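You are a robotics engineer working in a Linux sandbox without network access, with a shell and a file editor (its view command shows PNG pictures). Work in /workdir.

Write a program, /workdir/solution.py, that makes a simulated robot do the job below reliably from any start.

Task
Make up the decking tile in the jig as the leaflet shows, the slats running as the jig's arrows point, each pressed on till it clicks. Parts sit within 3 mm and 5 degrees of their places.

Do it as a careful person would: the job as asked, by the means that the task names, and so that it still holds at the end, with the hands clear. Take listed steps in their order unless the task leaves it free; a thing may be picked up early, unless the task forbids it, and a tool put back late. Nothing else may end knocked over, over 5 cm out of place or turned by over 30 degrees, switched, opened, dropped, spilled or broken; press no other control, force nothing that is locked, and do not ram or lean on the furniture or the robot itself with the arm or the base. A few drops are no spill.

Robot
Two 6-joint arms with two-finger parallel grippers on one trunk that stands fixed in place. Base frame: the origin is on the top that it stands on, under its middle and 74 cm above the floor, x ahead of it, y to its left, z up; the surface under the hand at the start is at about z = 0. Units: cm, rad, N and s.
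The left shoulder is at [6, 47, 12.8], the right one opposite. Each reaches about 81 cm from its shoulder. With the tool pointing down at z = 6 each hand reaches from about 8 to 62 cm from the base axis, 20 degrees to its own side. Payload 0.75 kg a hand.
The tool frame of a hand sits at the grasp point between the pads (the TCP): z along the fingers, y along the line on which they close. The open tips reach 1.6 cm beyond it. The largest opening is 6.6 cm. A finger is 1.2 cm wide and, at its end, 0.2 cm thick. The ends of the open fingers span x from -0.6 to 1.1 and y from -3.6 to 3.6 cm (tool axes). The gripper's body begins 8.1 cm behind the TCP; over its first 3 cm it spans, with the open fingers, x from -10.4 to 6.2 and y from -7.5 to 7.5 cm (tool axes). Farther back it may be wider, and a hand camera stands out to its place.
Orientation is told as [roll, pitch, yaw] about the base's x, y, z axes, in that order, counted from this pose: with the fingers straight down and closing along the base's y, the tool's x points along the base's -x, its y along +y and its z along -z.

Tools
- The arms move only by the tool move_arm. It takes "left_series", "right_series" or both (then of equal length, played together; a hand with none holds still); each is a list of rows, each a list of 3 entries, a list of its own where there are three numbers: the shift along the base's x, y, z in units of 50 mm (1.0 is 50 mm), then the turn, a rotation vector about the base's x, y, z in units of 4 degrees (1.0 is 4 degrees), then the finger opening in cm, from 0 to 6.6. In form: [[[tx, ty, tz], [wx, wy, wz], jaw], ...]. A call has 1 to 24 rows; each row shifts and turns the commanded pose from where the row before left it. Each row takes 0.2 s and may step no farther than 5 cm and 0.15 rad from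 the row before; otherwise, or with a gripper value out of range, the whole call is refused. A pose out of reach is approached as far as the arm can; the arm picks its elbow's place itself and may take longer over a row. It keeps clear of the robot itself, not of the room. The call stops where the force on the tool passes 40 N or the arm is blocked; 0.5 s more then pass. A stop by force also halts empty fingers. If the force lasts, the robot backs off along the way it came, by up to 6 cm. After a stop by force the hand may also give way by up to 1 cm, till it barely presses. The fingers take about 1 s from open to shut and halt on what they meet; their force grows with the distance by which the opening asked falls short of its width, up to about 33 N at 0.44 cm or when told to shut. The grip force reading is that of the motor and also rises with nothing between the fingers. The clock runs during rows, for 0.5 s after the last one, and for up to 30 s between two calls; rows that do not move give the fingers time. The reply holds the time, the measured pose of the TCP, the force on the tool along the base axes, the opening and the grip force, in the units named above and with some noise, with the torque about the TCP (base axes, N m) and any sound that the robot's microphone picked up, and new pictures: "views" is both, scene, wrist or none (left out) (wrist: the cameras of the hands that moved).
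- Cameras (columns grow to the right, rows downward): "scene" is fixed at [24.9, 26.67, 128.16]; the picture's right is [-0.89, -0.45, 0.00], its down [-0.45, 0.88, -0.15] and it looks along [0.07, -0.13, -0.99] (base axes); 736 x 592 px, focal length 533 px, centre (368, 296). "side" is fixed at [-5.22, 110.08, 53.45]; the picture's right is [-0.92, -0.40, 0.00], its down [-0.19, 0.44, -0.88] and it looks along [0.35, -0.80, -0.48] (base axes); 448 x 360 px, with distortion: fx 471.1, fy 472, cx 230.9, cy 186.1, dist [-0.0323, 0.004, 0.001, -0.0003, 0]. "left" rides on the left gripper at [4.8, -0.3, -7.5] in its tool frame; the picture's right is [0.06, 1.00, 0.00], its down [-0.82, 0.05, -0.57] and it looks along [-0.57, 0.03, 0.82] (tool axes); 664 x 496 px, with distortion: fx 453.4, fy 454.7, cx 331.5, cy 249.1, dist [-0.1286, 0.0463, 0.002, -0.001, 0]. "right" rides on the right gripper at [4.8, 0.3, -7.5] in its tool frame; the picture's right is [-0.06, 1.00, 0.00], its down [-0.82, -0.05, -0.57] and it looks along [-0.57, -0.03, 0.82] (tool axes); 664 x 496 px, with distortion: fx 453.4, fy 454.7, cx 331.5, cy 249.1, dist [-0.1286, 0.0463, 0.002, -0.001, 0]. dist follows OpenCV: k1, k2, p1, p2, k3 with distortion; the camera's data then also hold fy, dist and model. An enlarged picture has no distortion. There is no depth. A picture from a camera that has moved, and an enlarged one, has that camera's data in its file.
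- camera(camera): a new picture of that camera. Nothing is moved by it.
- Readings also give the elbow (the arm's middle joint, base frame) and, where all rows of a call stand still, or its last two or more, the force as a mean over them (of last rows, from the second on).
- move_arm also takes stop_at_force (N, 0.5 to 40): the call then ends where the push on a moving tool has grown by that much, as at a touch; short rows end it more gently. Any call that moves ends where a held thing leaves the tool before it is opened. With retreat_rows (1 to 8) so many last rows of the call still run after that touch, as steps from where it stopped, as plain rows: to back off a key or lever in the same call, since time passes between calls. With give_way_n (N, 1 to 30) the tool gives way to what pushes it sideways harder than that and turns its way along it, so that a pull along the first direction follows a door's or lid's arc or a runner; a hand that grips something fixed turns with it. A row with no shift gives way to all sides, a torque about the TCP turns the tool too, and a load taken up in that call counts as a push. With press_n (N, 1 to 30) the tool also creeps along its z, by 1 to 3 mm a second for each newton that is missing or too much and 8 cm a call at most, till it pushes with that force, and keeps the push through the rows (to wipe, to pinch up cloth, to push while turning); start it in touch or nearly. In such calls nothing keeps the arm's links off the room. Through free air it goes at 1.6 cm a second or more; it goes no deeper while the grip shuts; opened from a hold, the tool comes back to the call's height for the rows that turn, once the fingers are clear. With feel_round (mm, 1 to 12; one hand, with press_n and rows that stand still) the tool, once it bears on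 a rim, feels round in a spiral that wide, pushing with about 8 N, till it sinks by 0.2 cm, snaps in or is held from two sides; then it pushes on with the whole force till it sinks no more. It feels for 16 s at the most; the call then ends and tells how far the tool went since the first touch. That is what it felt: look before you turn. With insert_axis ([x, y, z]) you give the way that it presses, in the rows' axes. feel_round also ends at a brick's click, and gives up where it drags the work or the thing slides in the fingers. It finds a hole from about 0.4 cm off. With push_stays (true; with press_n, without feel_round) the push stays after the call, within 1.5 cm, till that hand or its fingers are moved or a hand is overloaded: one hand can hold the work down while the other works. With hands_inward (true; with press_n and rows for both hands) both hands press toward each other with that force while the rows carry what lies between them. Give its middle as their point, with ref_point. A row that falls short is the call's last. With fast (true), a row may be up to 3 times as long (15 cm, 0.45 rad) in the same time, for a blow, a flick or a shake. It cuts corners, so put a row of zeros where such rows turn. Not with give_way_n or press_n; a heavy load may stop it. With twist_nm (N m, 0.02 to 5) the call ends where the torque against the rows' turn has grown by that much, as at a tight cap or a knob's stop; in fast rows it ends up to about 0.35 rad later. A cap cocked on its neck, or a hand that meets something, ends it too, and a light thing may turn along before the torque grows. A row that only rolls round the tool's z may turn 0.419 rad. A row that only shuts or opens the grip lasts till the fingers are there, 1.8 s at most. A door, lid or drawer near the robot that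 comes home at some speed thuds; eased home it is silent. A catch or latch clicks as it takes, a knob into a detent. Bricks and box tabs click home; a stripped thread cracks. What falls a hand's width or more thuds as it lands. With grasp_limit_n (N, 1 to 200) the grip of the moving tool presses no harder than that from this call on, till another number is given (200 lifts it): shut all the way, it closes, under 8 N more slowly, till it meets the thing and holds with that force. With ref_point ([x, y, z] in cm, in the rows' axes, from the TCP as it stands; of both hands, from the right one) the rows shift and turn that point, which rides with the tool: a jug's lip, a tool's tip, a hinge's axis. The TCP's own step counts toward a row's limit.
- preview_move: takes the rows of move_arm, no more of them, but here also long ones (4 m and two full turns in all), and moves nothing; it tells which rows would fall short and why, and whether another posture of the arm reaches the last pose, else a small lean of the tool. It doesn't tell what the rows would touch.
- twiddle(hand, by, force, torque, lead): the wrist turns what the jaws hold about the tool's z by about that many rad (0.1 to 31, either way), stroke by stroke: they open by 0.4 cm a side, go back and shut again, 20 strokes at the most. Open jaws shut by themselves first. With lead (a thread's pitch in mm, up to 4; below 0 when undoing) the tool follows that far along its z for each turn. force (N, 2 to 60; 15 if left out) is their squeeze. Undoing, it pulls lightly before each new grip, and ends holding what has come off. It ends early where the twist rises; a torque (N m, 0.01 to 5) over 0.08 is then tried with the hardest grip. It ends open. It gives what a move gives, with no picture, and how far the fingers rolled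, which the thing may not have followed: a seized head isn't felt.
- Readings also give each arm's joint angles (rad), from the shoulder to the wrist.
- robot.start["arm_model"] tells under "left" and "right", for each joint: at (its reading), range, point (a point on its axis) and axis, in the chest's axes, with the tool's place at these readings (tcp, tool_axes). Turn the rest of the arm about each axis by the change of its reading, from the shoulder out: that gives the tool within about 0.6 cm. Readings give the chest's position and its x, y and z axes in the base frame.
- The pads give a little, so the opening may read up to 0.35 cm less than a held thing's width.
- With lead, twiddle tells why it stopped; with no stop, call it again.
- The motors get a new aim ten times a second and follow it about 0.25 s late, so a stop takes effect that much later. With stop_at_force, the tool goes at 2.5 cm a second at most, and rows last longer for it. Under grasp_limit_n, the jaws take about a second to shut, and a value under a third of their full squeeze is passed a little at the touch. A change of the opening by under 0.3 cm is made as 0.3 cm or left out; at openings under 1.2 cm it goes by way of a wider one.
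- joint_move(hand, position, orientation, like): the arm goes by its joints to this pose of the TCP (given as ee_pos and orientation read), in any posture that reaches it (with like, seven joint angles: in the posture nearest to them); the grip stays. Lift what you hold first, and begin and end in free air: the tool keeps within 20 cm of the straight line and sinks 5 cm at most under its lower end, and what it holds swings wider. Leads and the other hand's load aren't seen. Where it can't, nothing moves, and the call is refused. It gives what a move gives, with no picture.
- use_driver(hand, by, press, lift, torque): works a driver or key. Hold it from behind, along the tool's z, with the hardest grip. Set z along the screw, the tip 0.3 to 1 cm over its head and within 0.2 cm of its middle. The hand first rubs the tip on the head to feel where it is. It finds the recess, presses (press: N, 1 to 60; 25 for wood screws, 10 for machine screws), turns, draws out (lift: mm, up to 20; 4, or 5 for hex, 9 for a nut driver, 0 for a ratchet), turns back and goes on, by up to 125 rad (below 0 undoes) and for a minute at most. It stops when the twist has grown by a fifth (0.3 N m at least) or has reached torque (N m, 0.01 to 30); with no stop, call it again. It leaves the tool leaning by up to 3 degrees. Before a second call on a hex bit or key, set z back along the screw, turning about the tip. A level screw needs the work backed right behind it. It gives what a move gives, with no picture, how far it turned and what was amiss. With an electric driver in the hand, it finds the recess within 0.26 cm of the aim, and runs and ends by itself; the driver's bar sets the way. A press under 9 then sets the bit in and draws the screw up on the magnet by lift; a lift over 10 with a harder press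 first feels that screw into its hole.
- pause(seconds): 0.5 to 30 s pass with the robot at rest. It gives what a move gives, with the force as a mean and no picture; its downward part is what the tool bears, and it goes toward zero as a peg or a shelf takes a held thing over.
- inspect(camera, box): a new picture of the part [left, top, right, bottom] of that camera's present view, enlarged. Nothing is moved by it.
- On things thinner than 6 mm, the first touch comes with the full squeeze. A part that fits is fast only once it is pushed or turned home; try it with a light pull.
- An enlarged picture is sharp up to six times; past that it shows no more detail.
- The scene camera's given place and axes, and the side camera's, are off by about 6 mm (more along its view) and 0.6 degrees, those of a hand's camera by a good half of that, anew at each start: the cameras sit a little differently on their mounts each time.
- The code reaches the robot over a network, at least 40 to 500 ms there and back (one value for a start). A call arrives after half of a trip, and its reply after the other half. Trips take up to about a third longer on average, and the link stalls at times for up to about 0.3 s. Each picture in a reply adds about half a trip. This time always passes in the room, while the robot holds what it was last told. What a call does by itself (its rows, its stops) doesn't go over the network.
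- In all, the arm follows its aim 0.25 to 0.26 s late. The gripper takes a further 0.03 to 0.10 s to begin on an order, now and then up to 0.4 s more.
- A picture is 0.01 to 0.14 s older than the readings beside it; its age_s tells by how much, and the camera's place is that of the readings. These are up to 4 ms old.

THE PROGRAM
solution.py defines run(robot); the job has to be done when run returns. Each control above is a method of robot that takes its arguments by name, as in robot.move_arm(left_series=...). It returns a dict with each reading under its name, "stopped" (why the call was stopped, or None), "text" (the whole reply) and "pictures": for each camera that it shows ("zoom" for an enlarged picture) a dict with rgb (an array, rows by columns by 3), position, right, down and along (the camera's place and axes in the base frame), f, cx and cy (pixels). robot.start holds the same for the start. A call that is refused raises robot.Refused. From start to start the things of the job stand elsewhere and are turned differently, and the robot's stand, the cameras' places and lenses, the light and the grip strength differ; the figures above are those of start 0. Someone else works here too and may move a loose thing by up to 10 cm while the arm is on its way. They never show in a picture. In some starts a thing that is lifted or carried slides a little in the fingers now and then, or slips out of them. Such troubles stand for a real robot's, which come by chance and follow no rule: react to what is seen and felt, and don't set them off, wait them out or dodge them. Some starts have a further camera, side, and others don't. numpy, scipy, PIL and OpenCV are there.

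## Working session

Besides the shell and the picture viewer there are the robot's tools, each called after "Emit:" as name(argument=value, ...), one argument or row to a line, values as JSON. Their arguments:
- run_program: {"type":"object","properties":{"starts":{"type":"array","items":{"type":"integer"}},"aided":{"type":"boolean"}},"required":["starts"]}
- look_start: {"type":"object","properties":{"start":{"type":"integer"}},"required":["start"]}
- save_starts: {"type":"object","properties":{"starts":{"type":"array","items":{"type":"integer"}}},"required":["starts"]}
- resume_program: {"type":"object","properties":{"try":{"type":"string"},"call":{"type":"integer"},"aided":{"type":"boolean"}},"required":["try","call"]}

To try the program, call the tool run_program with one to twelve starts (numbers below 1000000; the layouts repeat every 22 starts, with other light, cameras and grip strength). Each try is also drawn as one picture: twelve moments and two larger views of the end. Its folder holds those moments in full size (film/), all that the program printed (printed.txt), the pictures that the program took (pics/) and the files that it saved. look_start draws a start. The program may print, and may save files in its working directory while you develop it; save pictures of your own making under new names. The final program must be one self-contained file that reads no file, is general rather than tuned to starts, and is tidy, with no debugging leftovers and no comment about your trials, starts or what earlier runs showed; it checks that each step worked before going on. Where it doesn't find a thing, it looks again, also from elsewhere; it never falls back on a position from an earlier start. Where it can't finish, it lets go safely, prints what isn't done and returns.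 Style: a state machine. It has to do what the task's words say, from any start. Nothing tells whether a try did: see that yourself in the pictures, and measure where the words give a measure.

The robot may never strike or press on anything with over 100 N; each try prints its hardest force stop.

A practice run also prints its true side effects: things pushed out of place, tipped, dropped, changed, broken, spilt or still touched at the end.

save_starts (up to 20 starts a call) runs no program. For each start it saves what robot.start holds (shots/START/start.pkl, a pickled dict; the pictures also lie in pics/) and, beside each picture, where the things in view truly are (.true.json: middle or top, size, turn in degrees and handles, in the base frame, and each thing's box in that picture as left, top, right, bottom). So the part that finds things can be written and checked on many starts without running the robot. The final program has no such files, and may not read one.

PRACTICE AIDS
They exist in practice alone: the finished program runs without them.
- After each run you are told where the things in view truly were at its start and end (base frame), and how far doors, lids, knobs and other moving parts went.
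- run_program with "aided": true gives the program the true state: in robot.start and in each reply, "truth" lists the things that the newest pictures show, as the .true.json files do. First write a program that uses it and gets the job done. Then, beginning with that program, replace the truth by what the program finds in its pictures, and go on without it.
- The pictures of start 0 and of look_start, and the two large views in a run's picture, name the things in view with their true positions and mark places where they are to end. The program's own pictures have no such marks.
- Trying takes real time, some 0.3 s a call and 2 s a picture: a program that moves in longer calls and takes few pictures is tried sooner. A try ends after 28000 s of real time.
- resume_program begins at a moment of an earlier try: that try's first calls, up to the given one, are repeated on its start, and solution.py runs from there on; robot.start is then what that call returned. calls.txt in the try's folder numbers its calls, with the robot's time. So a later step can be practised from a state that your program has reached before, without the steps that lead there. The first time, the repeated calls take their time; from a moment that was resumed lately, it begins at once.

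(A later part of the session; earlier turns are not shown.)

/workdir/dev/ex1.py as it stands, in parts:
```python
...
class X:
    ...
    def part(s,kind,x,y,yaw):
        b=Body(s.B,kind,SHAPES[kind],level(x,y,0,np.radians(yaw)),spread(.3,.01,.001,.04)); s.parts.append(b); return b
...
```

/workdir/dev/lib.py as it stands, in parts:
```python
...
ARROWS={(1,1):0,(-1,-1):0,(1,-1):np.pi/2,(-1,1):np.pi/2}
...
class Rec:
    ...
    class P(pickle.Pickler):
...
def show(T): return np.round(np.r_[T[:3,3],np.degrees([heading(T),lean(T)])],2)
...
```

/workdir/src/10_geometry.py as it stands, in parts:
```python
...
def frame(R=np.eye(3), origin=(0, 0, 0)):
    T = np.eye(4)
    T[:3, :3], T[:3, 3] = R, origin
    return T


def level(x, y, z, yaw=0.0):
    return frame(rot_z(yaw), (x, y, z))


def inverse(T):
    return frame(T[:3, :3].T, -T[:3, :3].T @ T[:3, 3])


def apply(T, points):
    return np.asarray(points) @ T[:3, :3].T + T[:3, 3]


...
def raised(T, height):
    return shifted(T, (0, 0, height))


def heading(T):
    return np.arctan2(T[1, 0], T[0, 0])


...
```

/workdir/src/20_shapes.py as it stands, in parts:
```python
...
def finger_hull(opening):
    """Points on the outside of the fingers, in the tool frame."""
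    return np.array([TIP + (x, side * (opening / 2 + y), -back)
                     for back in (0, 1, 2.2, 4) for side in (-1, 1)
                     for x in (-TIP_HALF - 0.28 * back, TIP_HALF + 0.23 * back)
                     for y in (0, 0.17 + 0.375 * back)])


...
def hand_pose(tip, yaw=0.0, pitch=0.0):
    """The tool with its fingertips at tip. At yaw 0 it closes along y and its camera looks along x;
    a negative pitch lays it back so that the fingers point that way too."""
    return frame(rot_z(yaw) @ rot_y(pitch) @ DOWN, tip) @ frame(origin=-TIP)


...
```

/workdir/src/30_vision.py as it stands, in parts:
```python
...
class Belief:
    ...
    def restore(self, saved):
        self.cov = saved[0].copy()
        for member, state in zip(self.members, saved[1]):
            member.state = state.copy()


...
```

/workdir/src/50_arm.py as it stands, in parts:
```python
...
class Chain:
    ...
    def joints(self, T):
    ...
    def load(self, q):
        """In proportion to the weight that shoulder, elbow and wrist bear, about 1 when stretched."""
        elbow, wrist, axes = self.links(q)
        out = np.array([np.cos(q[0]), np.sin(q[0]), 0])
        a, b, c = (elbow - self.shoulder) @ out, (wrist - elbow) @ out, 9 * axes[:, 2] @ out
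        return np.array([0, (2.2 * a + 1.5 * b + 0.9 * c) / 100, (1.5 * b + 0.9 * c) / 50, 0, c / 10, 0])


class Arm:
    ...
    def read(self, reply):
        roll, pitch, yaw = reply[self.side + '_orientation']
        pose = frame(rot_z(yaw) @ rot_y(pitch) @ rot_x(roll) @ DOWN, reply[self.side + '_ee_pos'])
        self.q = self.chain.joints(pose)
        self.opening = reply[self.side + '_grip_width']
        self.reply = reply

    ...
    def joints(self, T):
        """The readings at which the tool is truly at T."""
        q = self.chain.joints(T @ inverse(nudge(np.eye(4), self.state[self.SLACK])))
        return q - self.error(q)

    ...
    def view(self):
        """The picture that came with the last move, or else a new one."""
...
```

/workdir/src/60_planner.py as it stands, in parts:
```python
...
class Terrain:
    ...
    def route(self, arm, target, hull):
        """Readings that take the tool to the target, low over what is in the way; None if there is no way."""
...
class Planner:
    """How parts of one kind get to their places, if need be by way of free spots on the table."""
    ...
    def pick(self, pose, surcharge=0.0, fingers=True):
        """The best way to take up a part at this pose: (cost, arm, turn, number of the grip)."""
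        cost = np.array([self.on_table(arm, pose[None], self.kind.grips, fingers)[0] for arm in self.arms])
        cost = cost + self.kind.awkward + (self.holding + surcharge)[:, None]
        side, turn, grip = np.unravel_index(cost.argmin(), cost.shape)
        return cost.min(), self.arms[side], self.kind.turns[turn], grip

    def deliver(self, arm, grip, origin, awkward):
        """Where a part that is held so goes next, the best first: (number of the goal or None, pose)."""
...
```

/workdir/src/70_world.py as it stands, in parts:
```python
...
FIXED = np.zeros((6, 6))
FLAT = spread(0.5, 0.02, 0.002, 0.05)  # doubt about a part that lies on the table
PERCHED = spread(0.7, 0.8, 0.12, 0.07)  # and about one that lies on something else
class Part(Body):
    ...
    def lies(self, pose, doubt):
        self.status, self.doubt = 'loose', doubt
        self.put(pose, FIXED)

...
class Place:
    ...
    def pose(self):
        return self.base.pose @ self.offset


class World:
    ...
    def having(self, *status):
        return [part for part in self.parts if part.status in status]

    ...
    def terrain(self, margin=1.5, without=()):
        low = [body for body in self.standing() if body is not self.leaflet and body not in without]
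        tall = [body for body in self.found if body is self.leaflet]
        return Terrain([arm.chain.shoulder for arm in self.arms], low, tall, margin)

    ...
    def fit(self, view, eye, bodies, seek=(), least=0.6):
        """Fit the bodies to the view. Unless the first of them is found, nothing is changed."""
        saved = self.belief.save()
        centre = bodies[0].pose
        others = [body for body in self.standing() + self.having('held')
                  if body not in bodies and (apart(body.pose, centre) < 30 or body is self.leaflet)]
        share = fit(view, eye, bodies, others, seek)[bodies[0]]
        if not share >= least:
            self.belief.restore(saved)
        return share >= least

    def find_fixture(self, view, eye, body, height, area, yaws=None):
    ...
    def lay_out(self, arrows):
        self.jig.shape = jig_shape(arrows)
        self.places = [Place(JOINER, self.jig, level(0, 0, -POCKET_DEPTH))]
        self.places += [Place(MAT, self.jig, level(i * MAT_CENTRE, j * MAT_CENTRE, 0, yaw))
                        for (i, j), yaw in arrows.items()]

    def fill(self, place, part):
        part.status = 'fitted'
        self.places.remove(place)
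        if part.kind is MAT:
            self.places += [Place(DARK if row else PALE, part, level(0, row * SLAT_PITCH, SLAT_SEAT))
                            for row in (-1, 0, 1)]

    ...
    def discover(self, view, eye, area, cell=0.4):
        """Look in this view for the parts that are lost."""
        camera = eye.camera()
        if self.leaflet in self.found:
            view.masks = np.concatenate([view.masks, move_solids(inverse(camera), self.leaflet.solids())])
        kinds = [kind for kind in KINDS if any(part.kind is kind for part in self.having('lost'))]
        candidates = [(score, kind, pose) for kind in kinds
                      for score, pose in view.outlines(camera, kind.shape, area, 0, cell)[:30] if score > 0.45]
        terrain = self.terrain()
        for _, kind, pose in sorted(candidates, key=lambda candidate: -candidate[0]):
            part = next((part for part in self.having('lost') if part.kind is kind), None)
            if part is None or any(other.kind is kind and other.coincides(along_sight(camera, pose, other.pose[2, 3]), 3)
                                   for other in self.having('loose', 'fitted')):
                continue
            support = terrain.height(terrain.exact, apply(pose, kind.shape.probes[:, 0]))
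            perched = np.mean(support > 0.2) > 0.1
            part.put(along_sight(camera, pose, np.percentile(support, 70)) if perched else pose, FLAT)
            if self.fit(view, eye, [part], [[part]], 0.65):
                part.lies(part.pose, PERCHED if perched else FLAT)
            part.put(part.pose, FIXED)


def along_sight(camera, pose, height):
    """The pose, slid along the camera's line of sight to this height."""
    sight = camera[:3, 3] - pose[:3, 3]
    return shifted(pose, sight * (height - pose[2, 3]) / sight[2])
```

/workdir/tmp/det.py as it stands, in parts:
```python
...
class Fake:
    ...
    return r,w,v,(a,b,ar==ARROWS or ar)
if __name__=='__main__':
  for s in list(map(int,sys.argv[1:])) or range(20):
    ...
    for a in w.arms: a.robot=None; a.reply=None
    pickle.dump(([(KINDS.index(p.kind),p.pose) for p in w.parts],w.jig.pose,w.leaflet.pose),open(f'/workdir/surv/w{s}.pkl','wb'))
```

View /workdir/tmp/a.png

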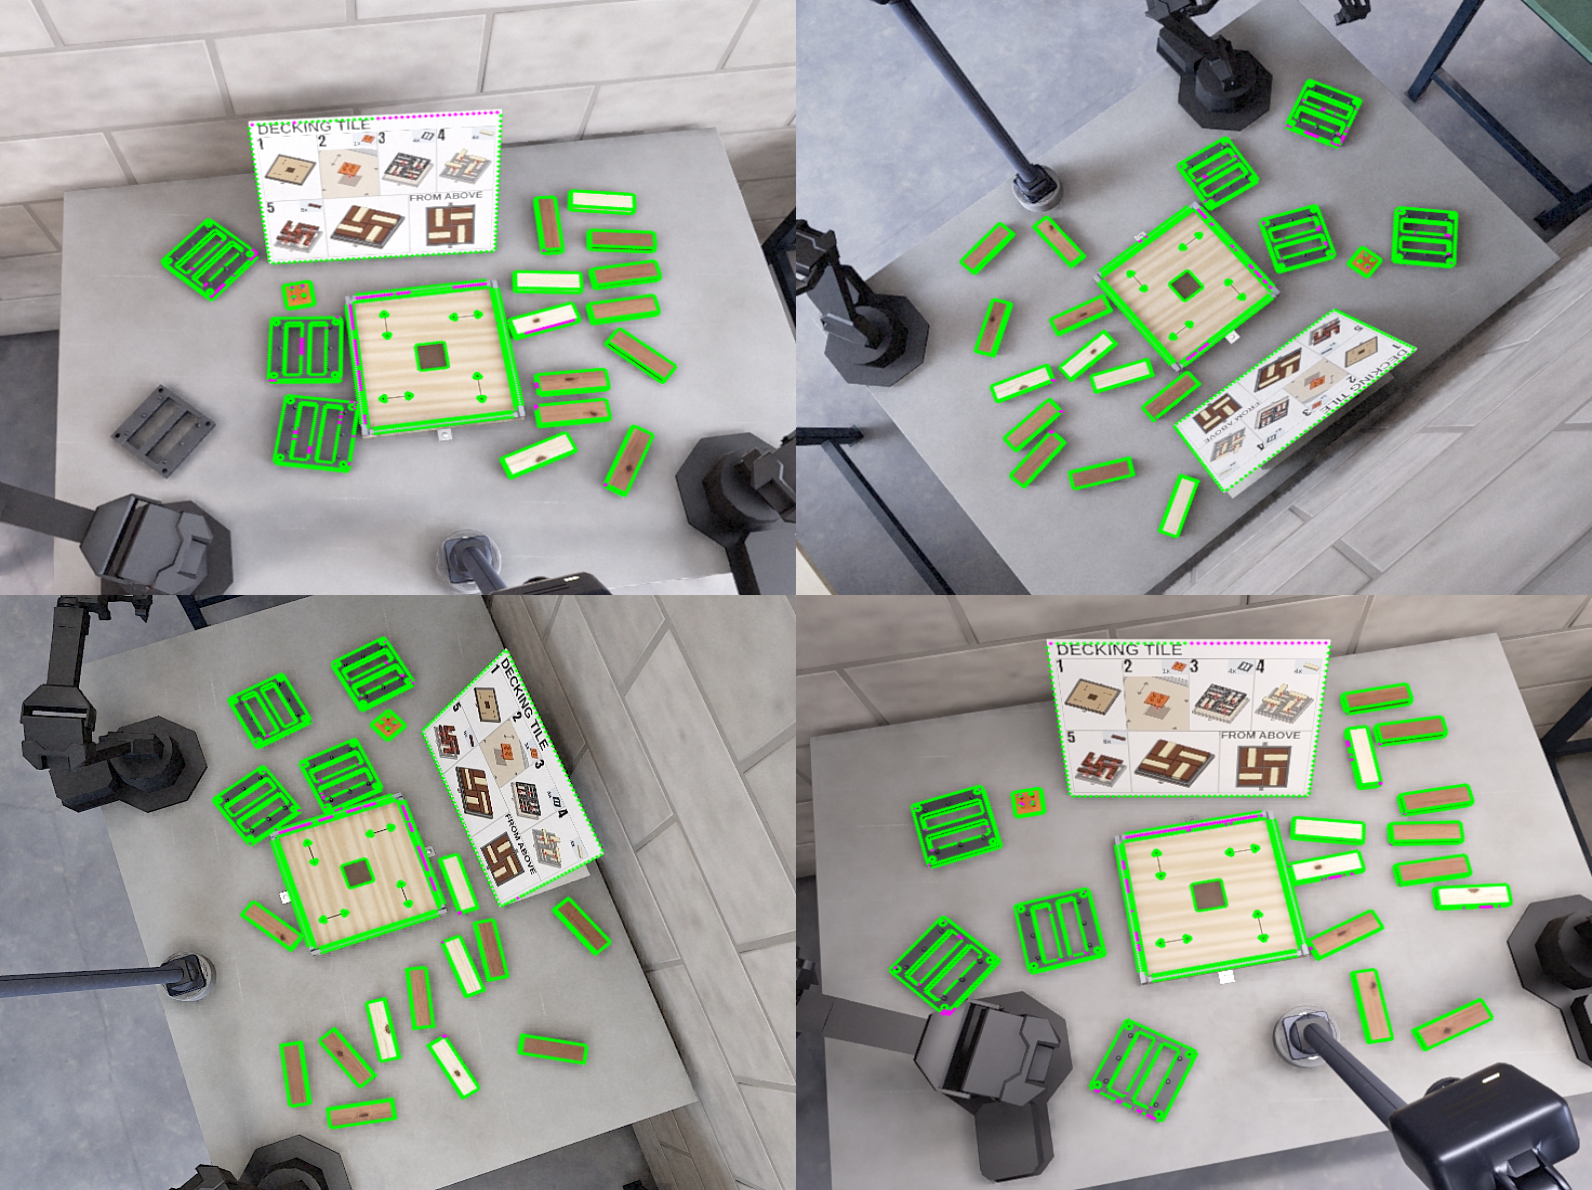

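```bash
cd /workdir; python - <<'E'
p='/workdir/src/70_world.py'; s=open(p).read()
s=s.replace('''        """Fit the bodies to the view. Unless the first of them is found, nothing is changed."""''','''        """Fit the bodies to the view. Returns how well the first of them was found, or 0 with nothing changed."""''')
s=s.replace('''        if not share >= least:
            self.belief.restore(saved)
        return share >= least
''','''        if share >= least:
            return share
        self.belief.restore(saved)
        return 0.0
''')
s=s.replace('''            part.put(along_sight(camera, pose, np.percentile(support, 70)) if perched else pose, FLAT)
            if self.fit(view, eye, [part], [[part]], 0.65):
                part.lies(part.pose, PERCHED if perched else FLAT)
            part.put(part.pose, FIXED)
''','''            guess = along_sight(camera, pose, np.percentile(support, 70)) if perched else pose
            best = 0.65
            for turn in (0, np.pi / 2) if kind is MAT else (0,):
                part.put(guess @ level(0, 0, 0, turn), FLAT)
                share = self.fit(view, eye, [part], [[part]], best)
                if share:
                    best, pose, part.status = share, part.pose, 'loose'
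            part.put(pose, FIXED)
            part.doubt = PERCHED if perched else FLAT
''')
open(p,'w').write(s)
E
python tmp/det.py | cut -c1-200 | awk '{print $1,$(NF-6),$(NF-5),$(NF-4),$(NF-2)}' | tr '\n' ';'
cat > tmp/plan.py <<'E'
from det import *
def setup(s):
    r=Fake(s); w=World(r); parts,J,L=pickle.load(open(f'/workdir/surv/w{s}.pkl','rb'))
    A=np.array([p[1][:2,3] for p in parts]); P=[];Q=[]
    for k,T in r.truth:
        i=np.linalg.norm(A-T[:2,3],axis=1).argmin(); P.append(A[i]); Q.append(T[:2,3])
    M=cv2.estimateAffinePartial2D(np.array(P),np.array(Q),ransacReprojThreshold=9)[0]
    fix=lambda T:level(*(M@np.r_[T[:2,3],1]),round(T[2,3],1),heading(T)+np.arctan2(M[1,0],M[0,0]))
    w.jig.state=fix(J); w.leaflet.state=fix(L); w.found=[w.jig,w.leaflet]
    for p,(k,T) in zip(w.parts,parts): p.lies(fix(T),FLAT)
    w.lay_out(ARROWS); return w
def pitch(G): return round(np.degrees(np.arccos(-G[2,2])))*(1 if (G[:3,2]@G[:3,0]*0+G[2,0])>0 else -1)
def park(a):
    w=np.sign(a.chain.shoulder[1])*np.radians(70); p=a.chain.shoulder+21*np.array([np.cos(w),np.sin(w),0]); return hand_pose((p[0],p[1],22),w)
if __name__=='__main__':
  for s in list(map(int,sys.argv[1:])) or range(20):
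    w=setup(s); out=[]; t=time.time(); n=0
    for a in w.arms: a.q=a.joints(park(a))
    while w.places and n<60:
        n+=1; kind=min((p.kind for p in w.places),key=KINDS.index); places=[p for p in w.places if p.kind is kind]
        te=w.terrain(); pl=Planner(te,w.arms,kind,[p.pose for p in places],np.zeros((len(places),2)))
        opts=[(*pl.pick(p.pose),p) for p in w.having('loose') if p.kind is kind]
        c,a,turn,g,p=min(opts,key=lambda o:o[0])
        if not np.isfinite(c):
            out.append('\n   !!%s%s'%(kind.name,show(p.pose)[[0,1,3]].round().tolist())); p.put(places[0].pose,FIXED); w.fill(places[0],p); continue
        G=kind.grips[g]; T=p.pose@turn@G; bad=''
        if te.route(a,T@frame(origin=(0,0,-3)),np.r_[BODY_HULL,finger_hull(5)]) is None: bad+='R1'
        i,D=pl.deliver(a,G,p.pose@turn,kind.awkward[g])[0]
        a.q=a.joints(raised(T,2.6))
        if te.route(a,raised(D@G,2.7),np.r_[BODY_HULL,finger_hull(4),apply(inverse(G),kind.underside)]) is None: bad+='R2'
        a.q=a.joints(raised(D@G,2.7))
        if te.route(a,park(a),np.r_[BODY_HULL,finger_hull(5)]) is None: bad+='R3'
        a.q=a.joints(park(a))
        off=np.linalg.norm(apply(G,TIP)[:2])
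        out.append('%s%s%d%s%s%s%s'%(kind.name[0],a.side[0].upper(),pitch(G),'/%.0f'%off if off>.1 else '','~' if i is None else '','(%.1f)'%c if c-(i is None)>1 else '',' ***'+bad if bad else ''))
        p.put(D,FIXED)
        if i is not None: w.fill(places[i],p)
    print('L%d'%s,show(w.jig.pose)[:2].round(),n,'%.0fs'%(time.time()-t),' '.join(out),flush=True)
E
echo; python tmp/plan.py 0 1
```

```text
0 17 17 0 1.69;1 17 17 0 0.74;2 17 17 0 1.16;3 17 17 0 1.51;4 17 17 0 1.92;5 17 17 0 1.88;6 17 17 0 2.41;7 17 17 0 1.43;8 17 17 0 1.03;9 17 17 0 1.31;10 17 17 0 1.81;11 17 17 0 1.88;12 17 17 0 1.05;13 17 17 0 2.70;14 17 17 0 3.06;15 17 17 0 1.07;16 17 17 0 1.23;17 17 17 0 2.64;18 17 17 0 1.50;19 17 17 0 1.41;
L0 [37. 10.] 21 30s jL0 mL0 mL0 mL0 mL10 pL0 pR10 pR0~ pL0 pR-30(1.2) dR0 dL10 dR20 dR0~ dL0 dR0~ dL0 dR0~ dL0 dR-38/2(2.3) 
   !!dark slat[72.0, -32.0, 126.0]
L1 [38. 10.] 24 31s jL0 mL0 mL0 mL0 mL10 pR10 pR0~ pL0 pR0~ pL0 pR0~ pL10 dL0 dR0 dR20 dR0~ dL0 dR0~ dL0 dR0~ dL0 dR0~ dL0 
   !!dark slat[72.0, -33.0, 91.0]
```

```bash
cd /workdir; (OMP_NUM_THREADS=1 python tmp/plan.py 2 3 4 5 6 7 8 9 10 > tmp/p1.txt 2>&1 &) ; OMP_NUM_THREADS=1 python tmp/plan.py 11 12 13 14 15 16 17 18 19 > tmp/p2.txt 2>&1; sleep 15; cat tmp/p1.txt tmp/p2.txt
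```

```text
L2 [37.  0.] 20 31s jL10 mL0 mL10 mL10 mL0~ mR-10 pR0 pR10 pR10 pR0~ pL-10 dR0 dR0 dR0 dR10 dR20 dR20 dR0~ dL0 dR-30(1.6)
L3 [37. 10.] 23 34s jL0 mL0 mL0 mL0 mL10 pR10 pR0~ pL0 pR0~ pL0 pR-30(1.2) dR0 dL0 dR20 dR0~ dL0 dR-10~ dL0 dR-20/2~ dL0 dR-38(2.1) dR-38/2~(3.0) dL0
L4 [37. 10.] 22 27s jL0 mL0 mL0 mL0 mL10 pR10 pR0~ pL0 pR0~ pL0 
   !!pale slat[73.0, -22.0, 121.0] dR0 dL0 dR20 dL20 dR0~ dL0 dR0~ dL0 dR0~ dL0 dR-38(2.1)
L5 [38. 10.] 23 33s jL0 mL0 mL0 mL0 mL10 pR10 pR0~ pL0 pR0~ pL0 pR-44/2(4.3) dR0 dL0 dR20 dR0~ dL0 dR0~ dL0 dR0~ dL0 dR20~ dL0 
   !!dark slat[75.0, -15.0, 110.0]
L6 [37. 10.] 23 33s jL10 mL0 mL0 mL0 mL10 pR10 pR0~ pL0 pR0~ pL0 pR-30(1.2) dR0 dL0 dR20 dR0~ dL0 dR0~ dL0 dR0~ dL0 dR20~ dL0 
   !!dark slat[66.0, -25.0, 121.0]
L7 [37. 10.] 24 33s jL-10 mL0 mL0 mL0 mL10 pR10 pR0~ pL0 pR0~ pL0 pR0~ pL10 dL0 dR0 dR20 dR0~ dL0 dR0~ dL0 dR0~ dL0 dR10~ dL0 dR-44/3(4.3)
L8 [37. 10.] 24 32s jL0 mL0 mL0 mL0 mL10 pR10 pR0~ pL0 pR0~ pL0 
   !!pale slat[64.0, -19.0, 120.0] dR0 dL0 dL-20 dR0~ dL0 dR0~ dL0 dR0~ dL0 dR20~ dL0 dR20~ dL20
L9 [37. 10.] 23 33s jL0 mL0 mL0 mL0 mL10 pR10 pR0~ pL0 pR0~ pL0 pR-30(1.2) dR0 dL0 dR20 dR0~ dL0 dR0~ dL0 dR0~ dL0 dR10~ dL0 dR-38(2.1)
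L11 [37.  0.] 19 25s jL10 mL0 mL10 mL10 mL-38/2~(3.0) mR10 pR0 pR10 pR10 pL20 dR0 dL0 dR0 dR0 dR20 dR20 dR0~ dL0 dR-30(1.5)
L12 [38. 10.] 25 34s jL0 mL0 mL0 mL0 mL10 pR10 pR0~ ***R2 pL0 pR0~ pL0 pR-30(1.2) dR0 dL10 dR0~ dL0 dR0~ dL0 dR0~ dL0 dR0~ dL0 dR0~ dL0 dR10~ dL20
L13 [38. 10.] 24 34s jL0 mL0 mL0 mL0 mL10 pL0 pR10 pR0~ pL0 pR-30(1.2) dR0 dR20 dR0~ dL0 dR0~ dL0 dR0~ dL0 dR0~ dL0 dR0~ dL0 dR20~(2.0) dL20
L14 [ 38. -10.] 20 33s jL-10~ jR0 mL10 mR-20(1.0) mL0~ mR0 mL10~ mR0 pR0 pR0 pR0 pR10 dR0 dR0 dR0 dR0 dR0 dR0 dR-30/2(2.1) dR-38/2(3.7)
L15 [37. 10.] 25 40s jL10 mL0 mL0 mL0 mL10 pR10 pR0~ pL0 pR0~ pL0 pR-30(1.6) dR0 dL10 dR0~ dL0 dR0~ dL0 dR0~ dL0 dR10~ dL0 dR10~ dL0 dR20~ dL20
L16 [38. -0.] 21 29s jL-10 mL0 mL10 mL10 mL0~ mR10 pR0 pR10 pR10 pR10~ pL10 dR0 dL0 dR0 dR0 dR20 dR20 dR0~ dL0 dR0~ dL20
L17 [38. -0.] 20 27s jL-10 mL0 mL10 mL10 mL10~ mR-10 pR0 pR10 pR10 pR-30~(2.7) pL-10 dR0 dR0 dR0 dR10 dR20 dR20 dR0~ dL0 dR-30(1.5)
L18 [37. -5.] 18 27s jL-20 mL0 mL20 mR20 mL0~ mR10 pR0 pR0 pR0 pR-30(1.3) dR0 dR0 dR0 dR0 dL0 dR10 dR20 
   !!dark slat[71.0, -42.0, 102.0]
L19 [28. 10.] 22 24s jL0 mL0 mL0 mL0 mL0 pR0 pR10 pR-30(1.2) pR0~ pL10 dR0 dR10 dR20 dR10 dR0~ dL0 dR0~ dL0 dR0~ dL0 dR20~ dL0
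```

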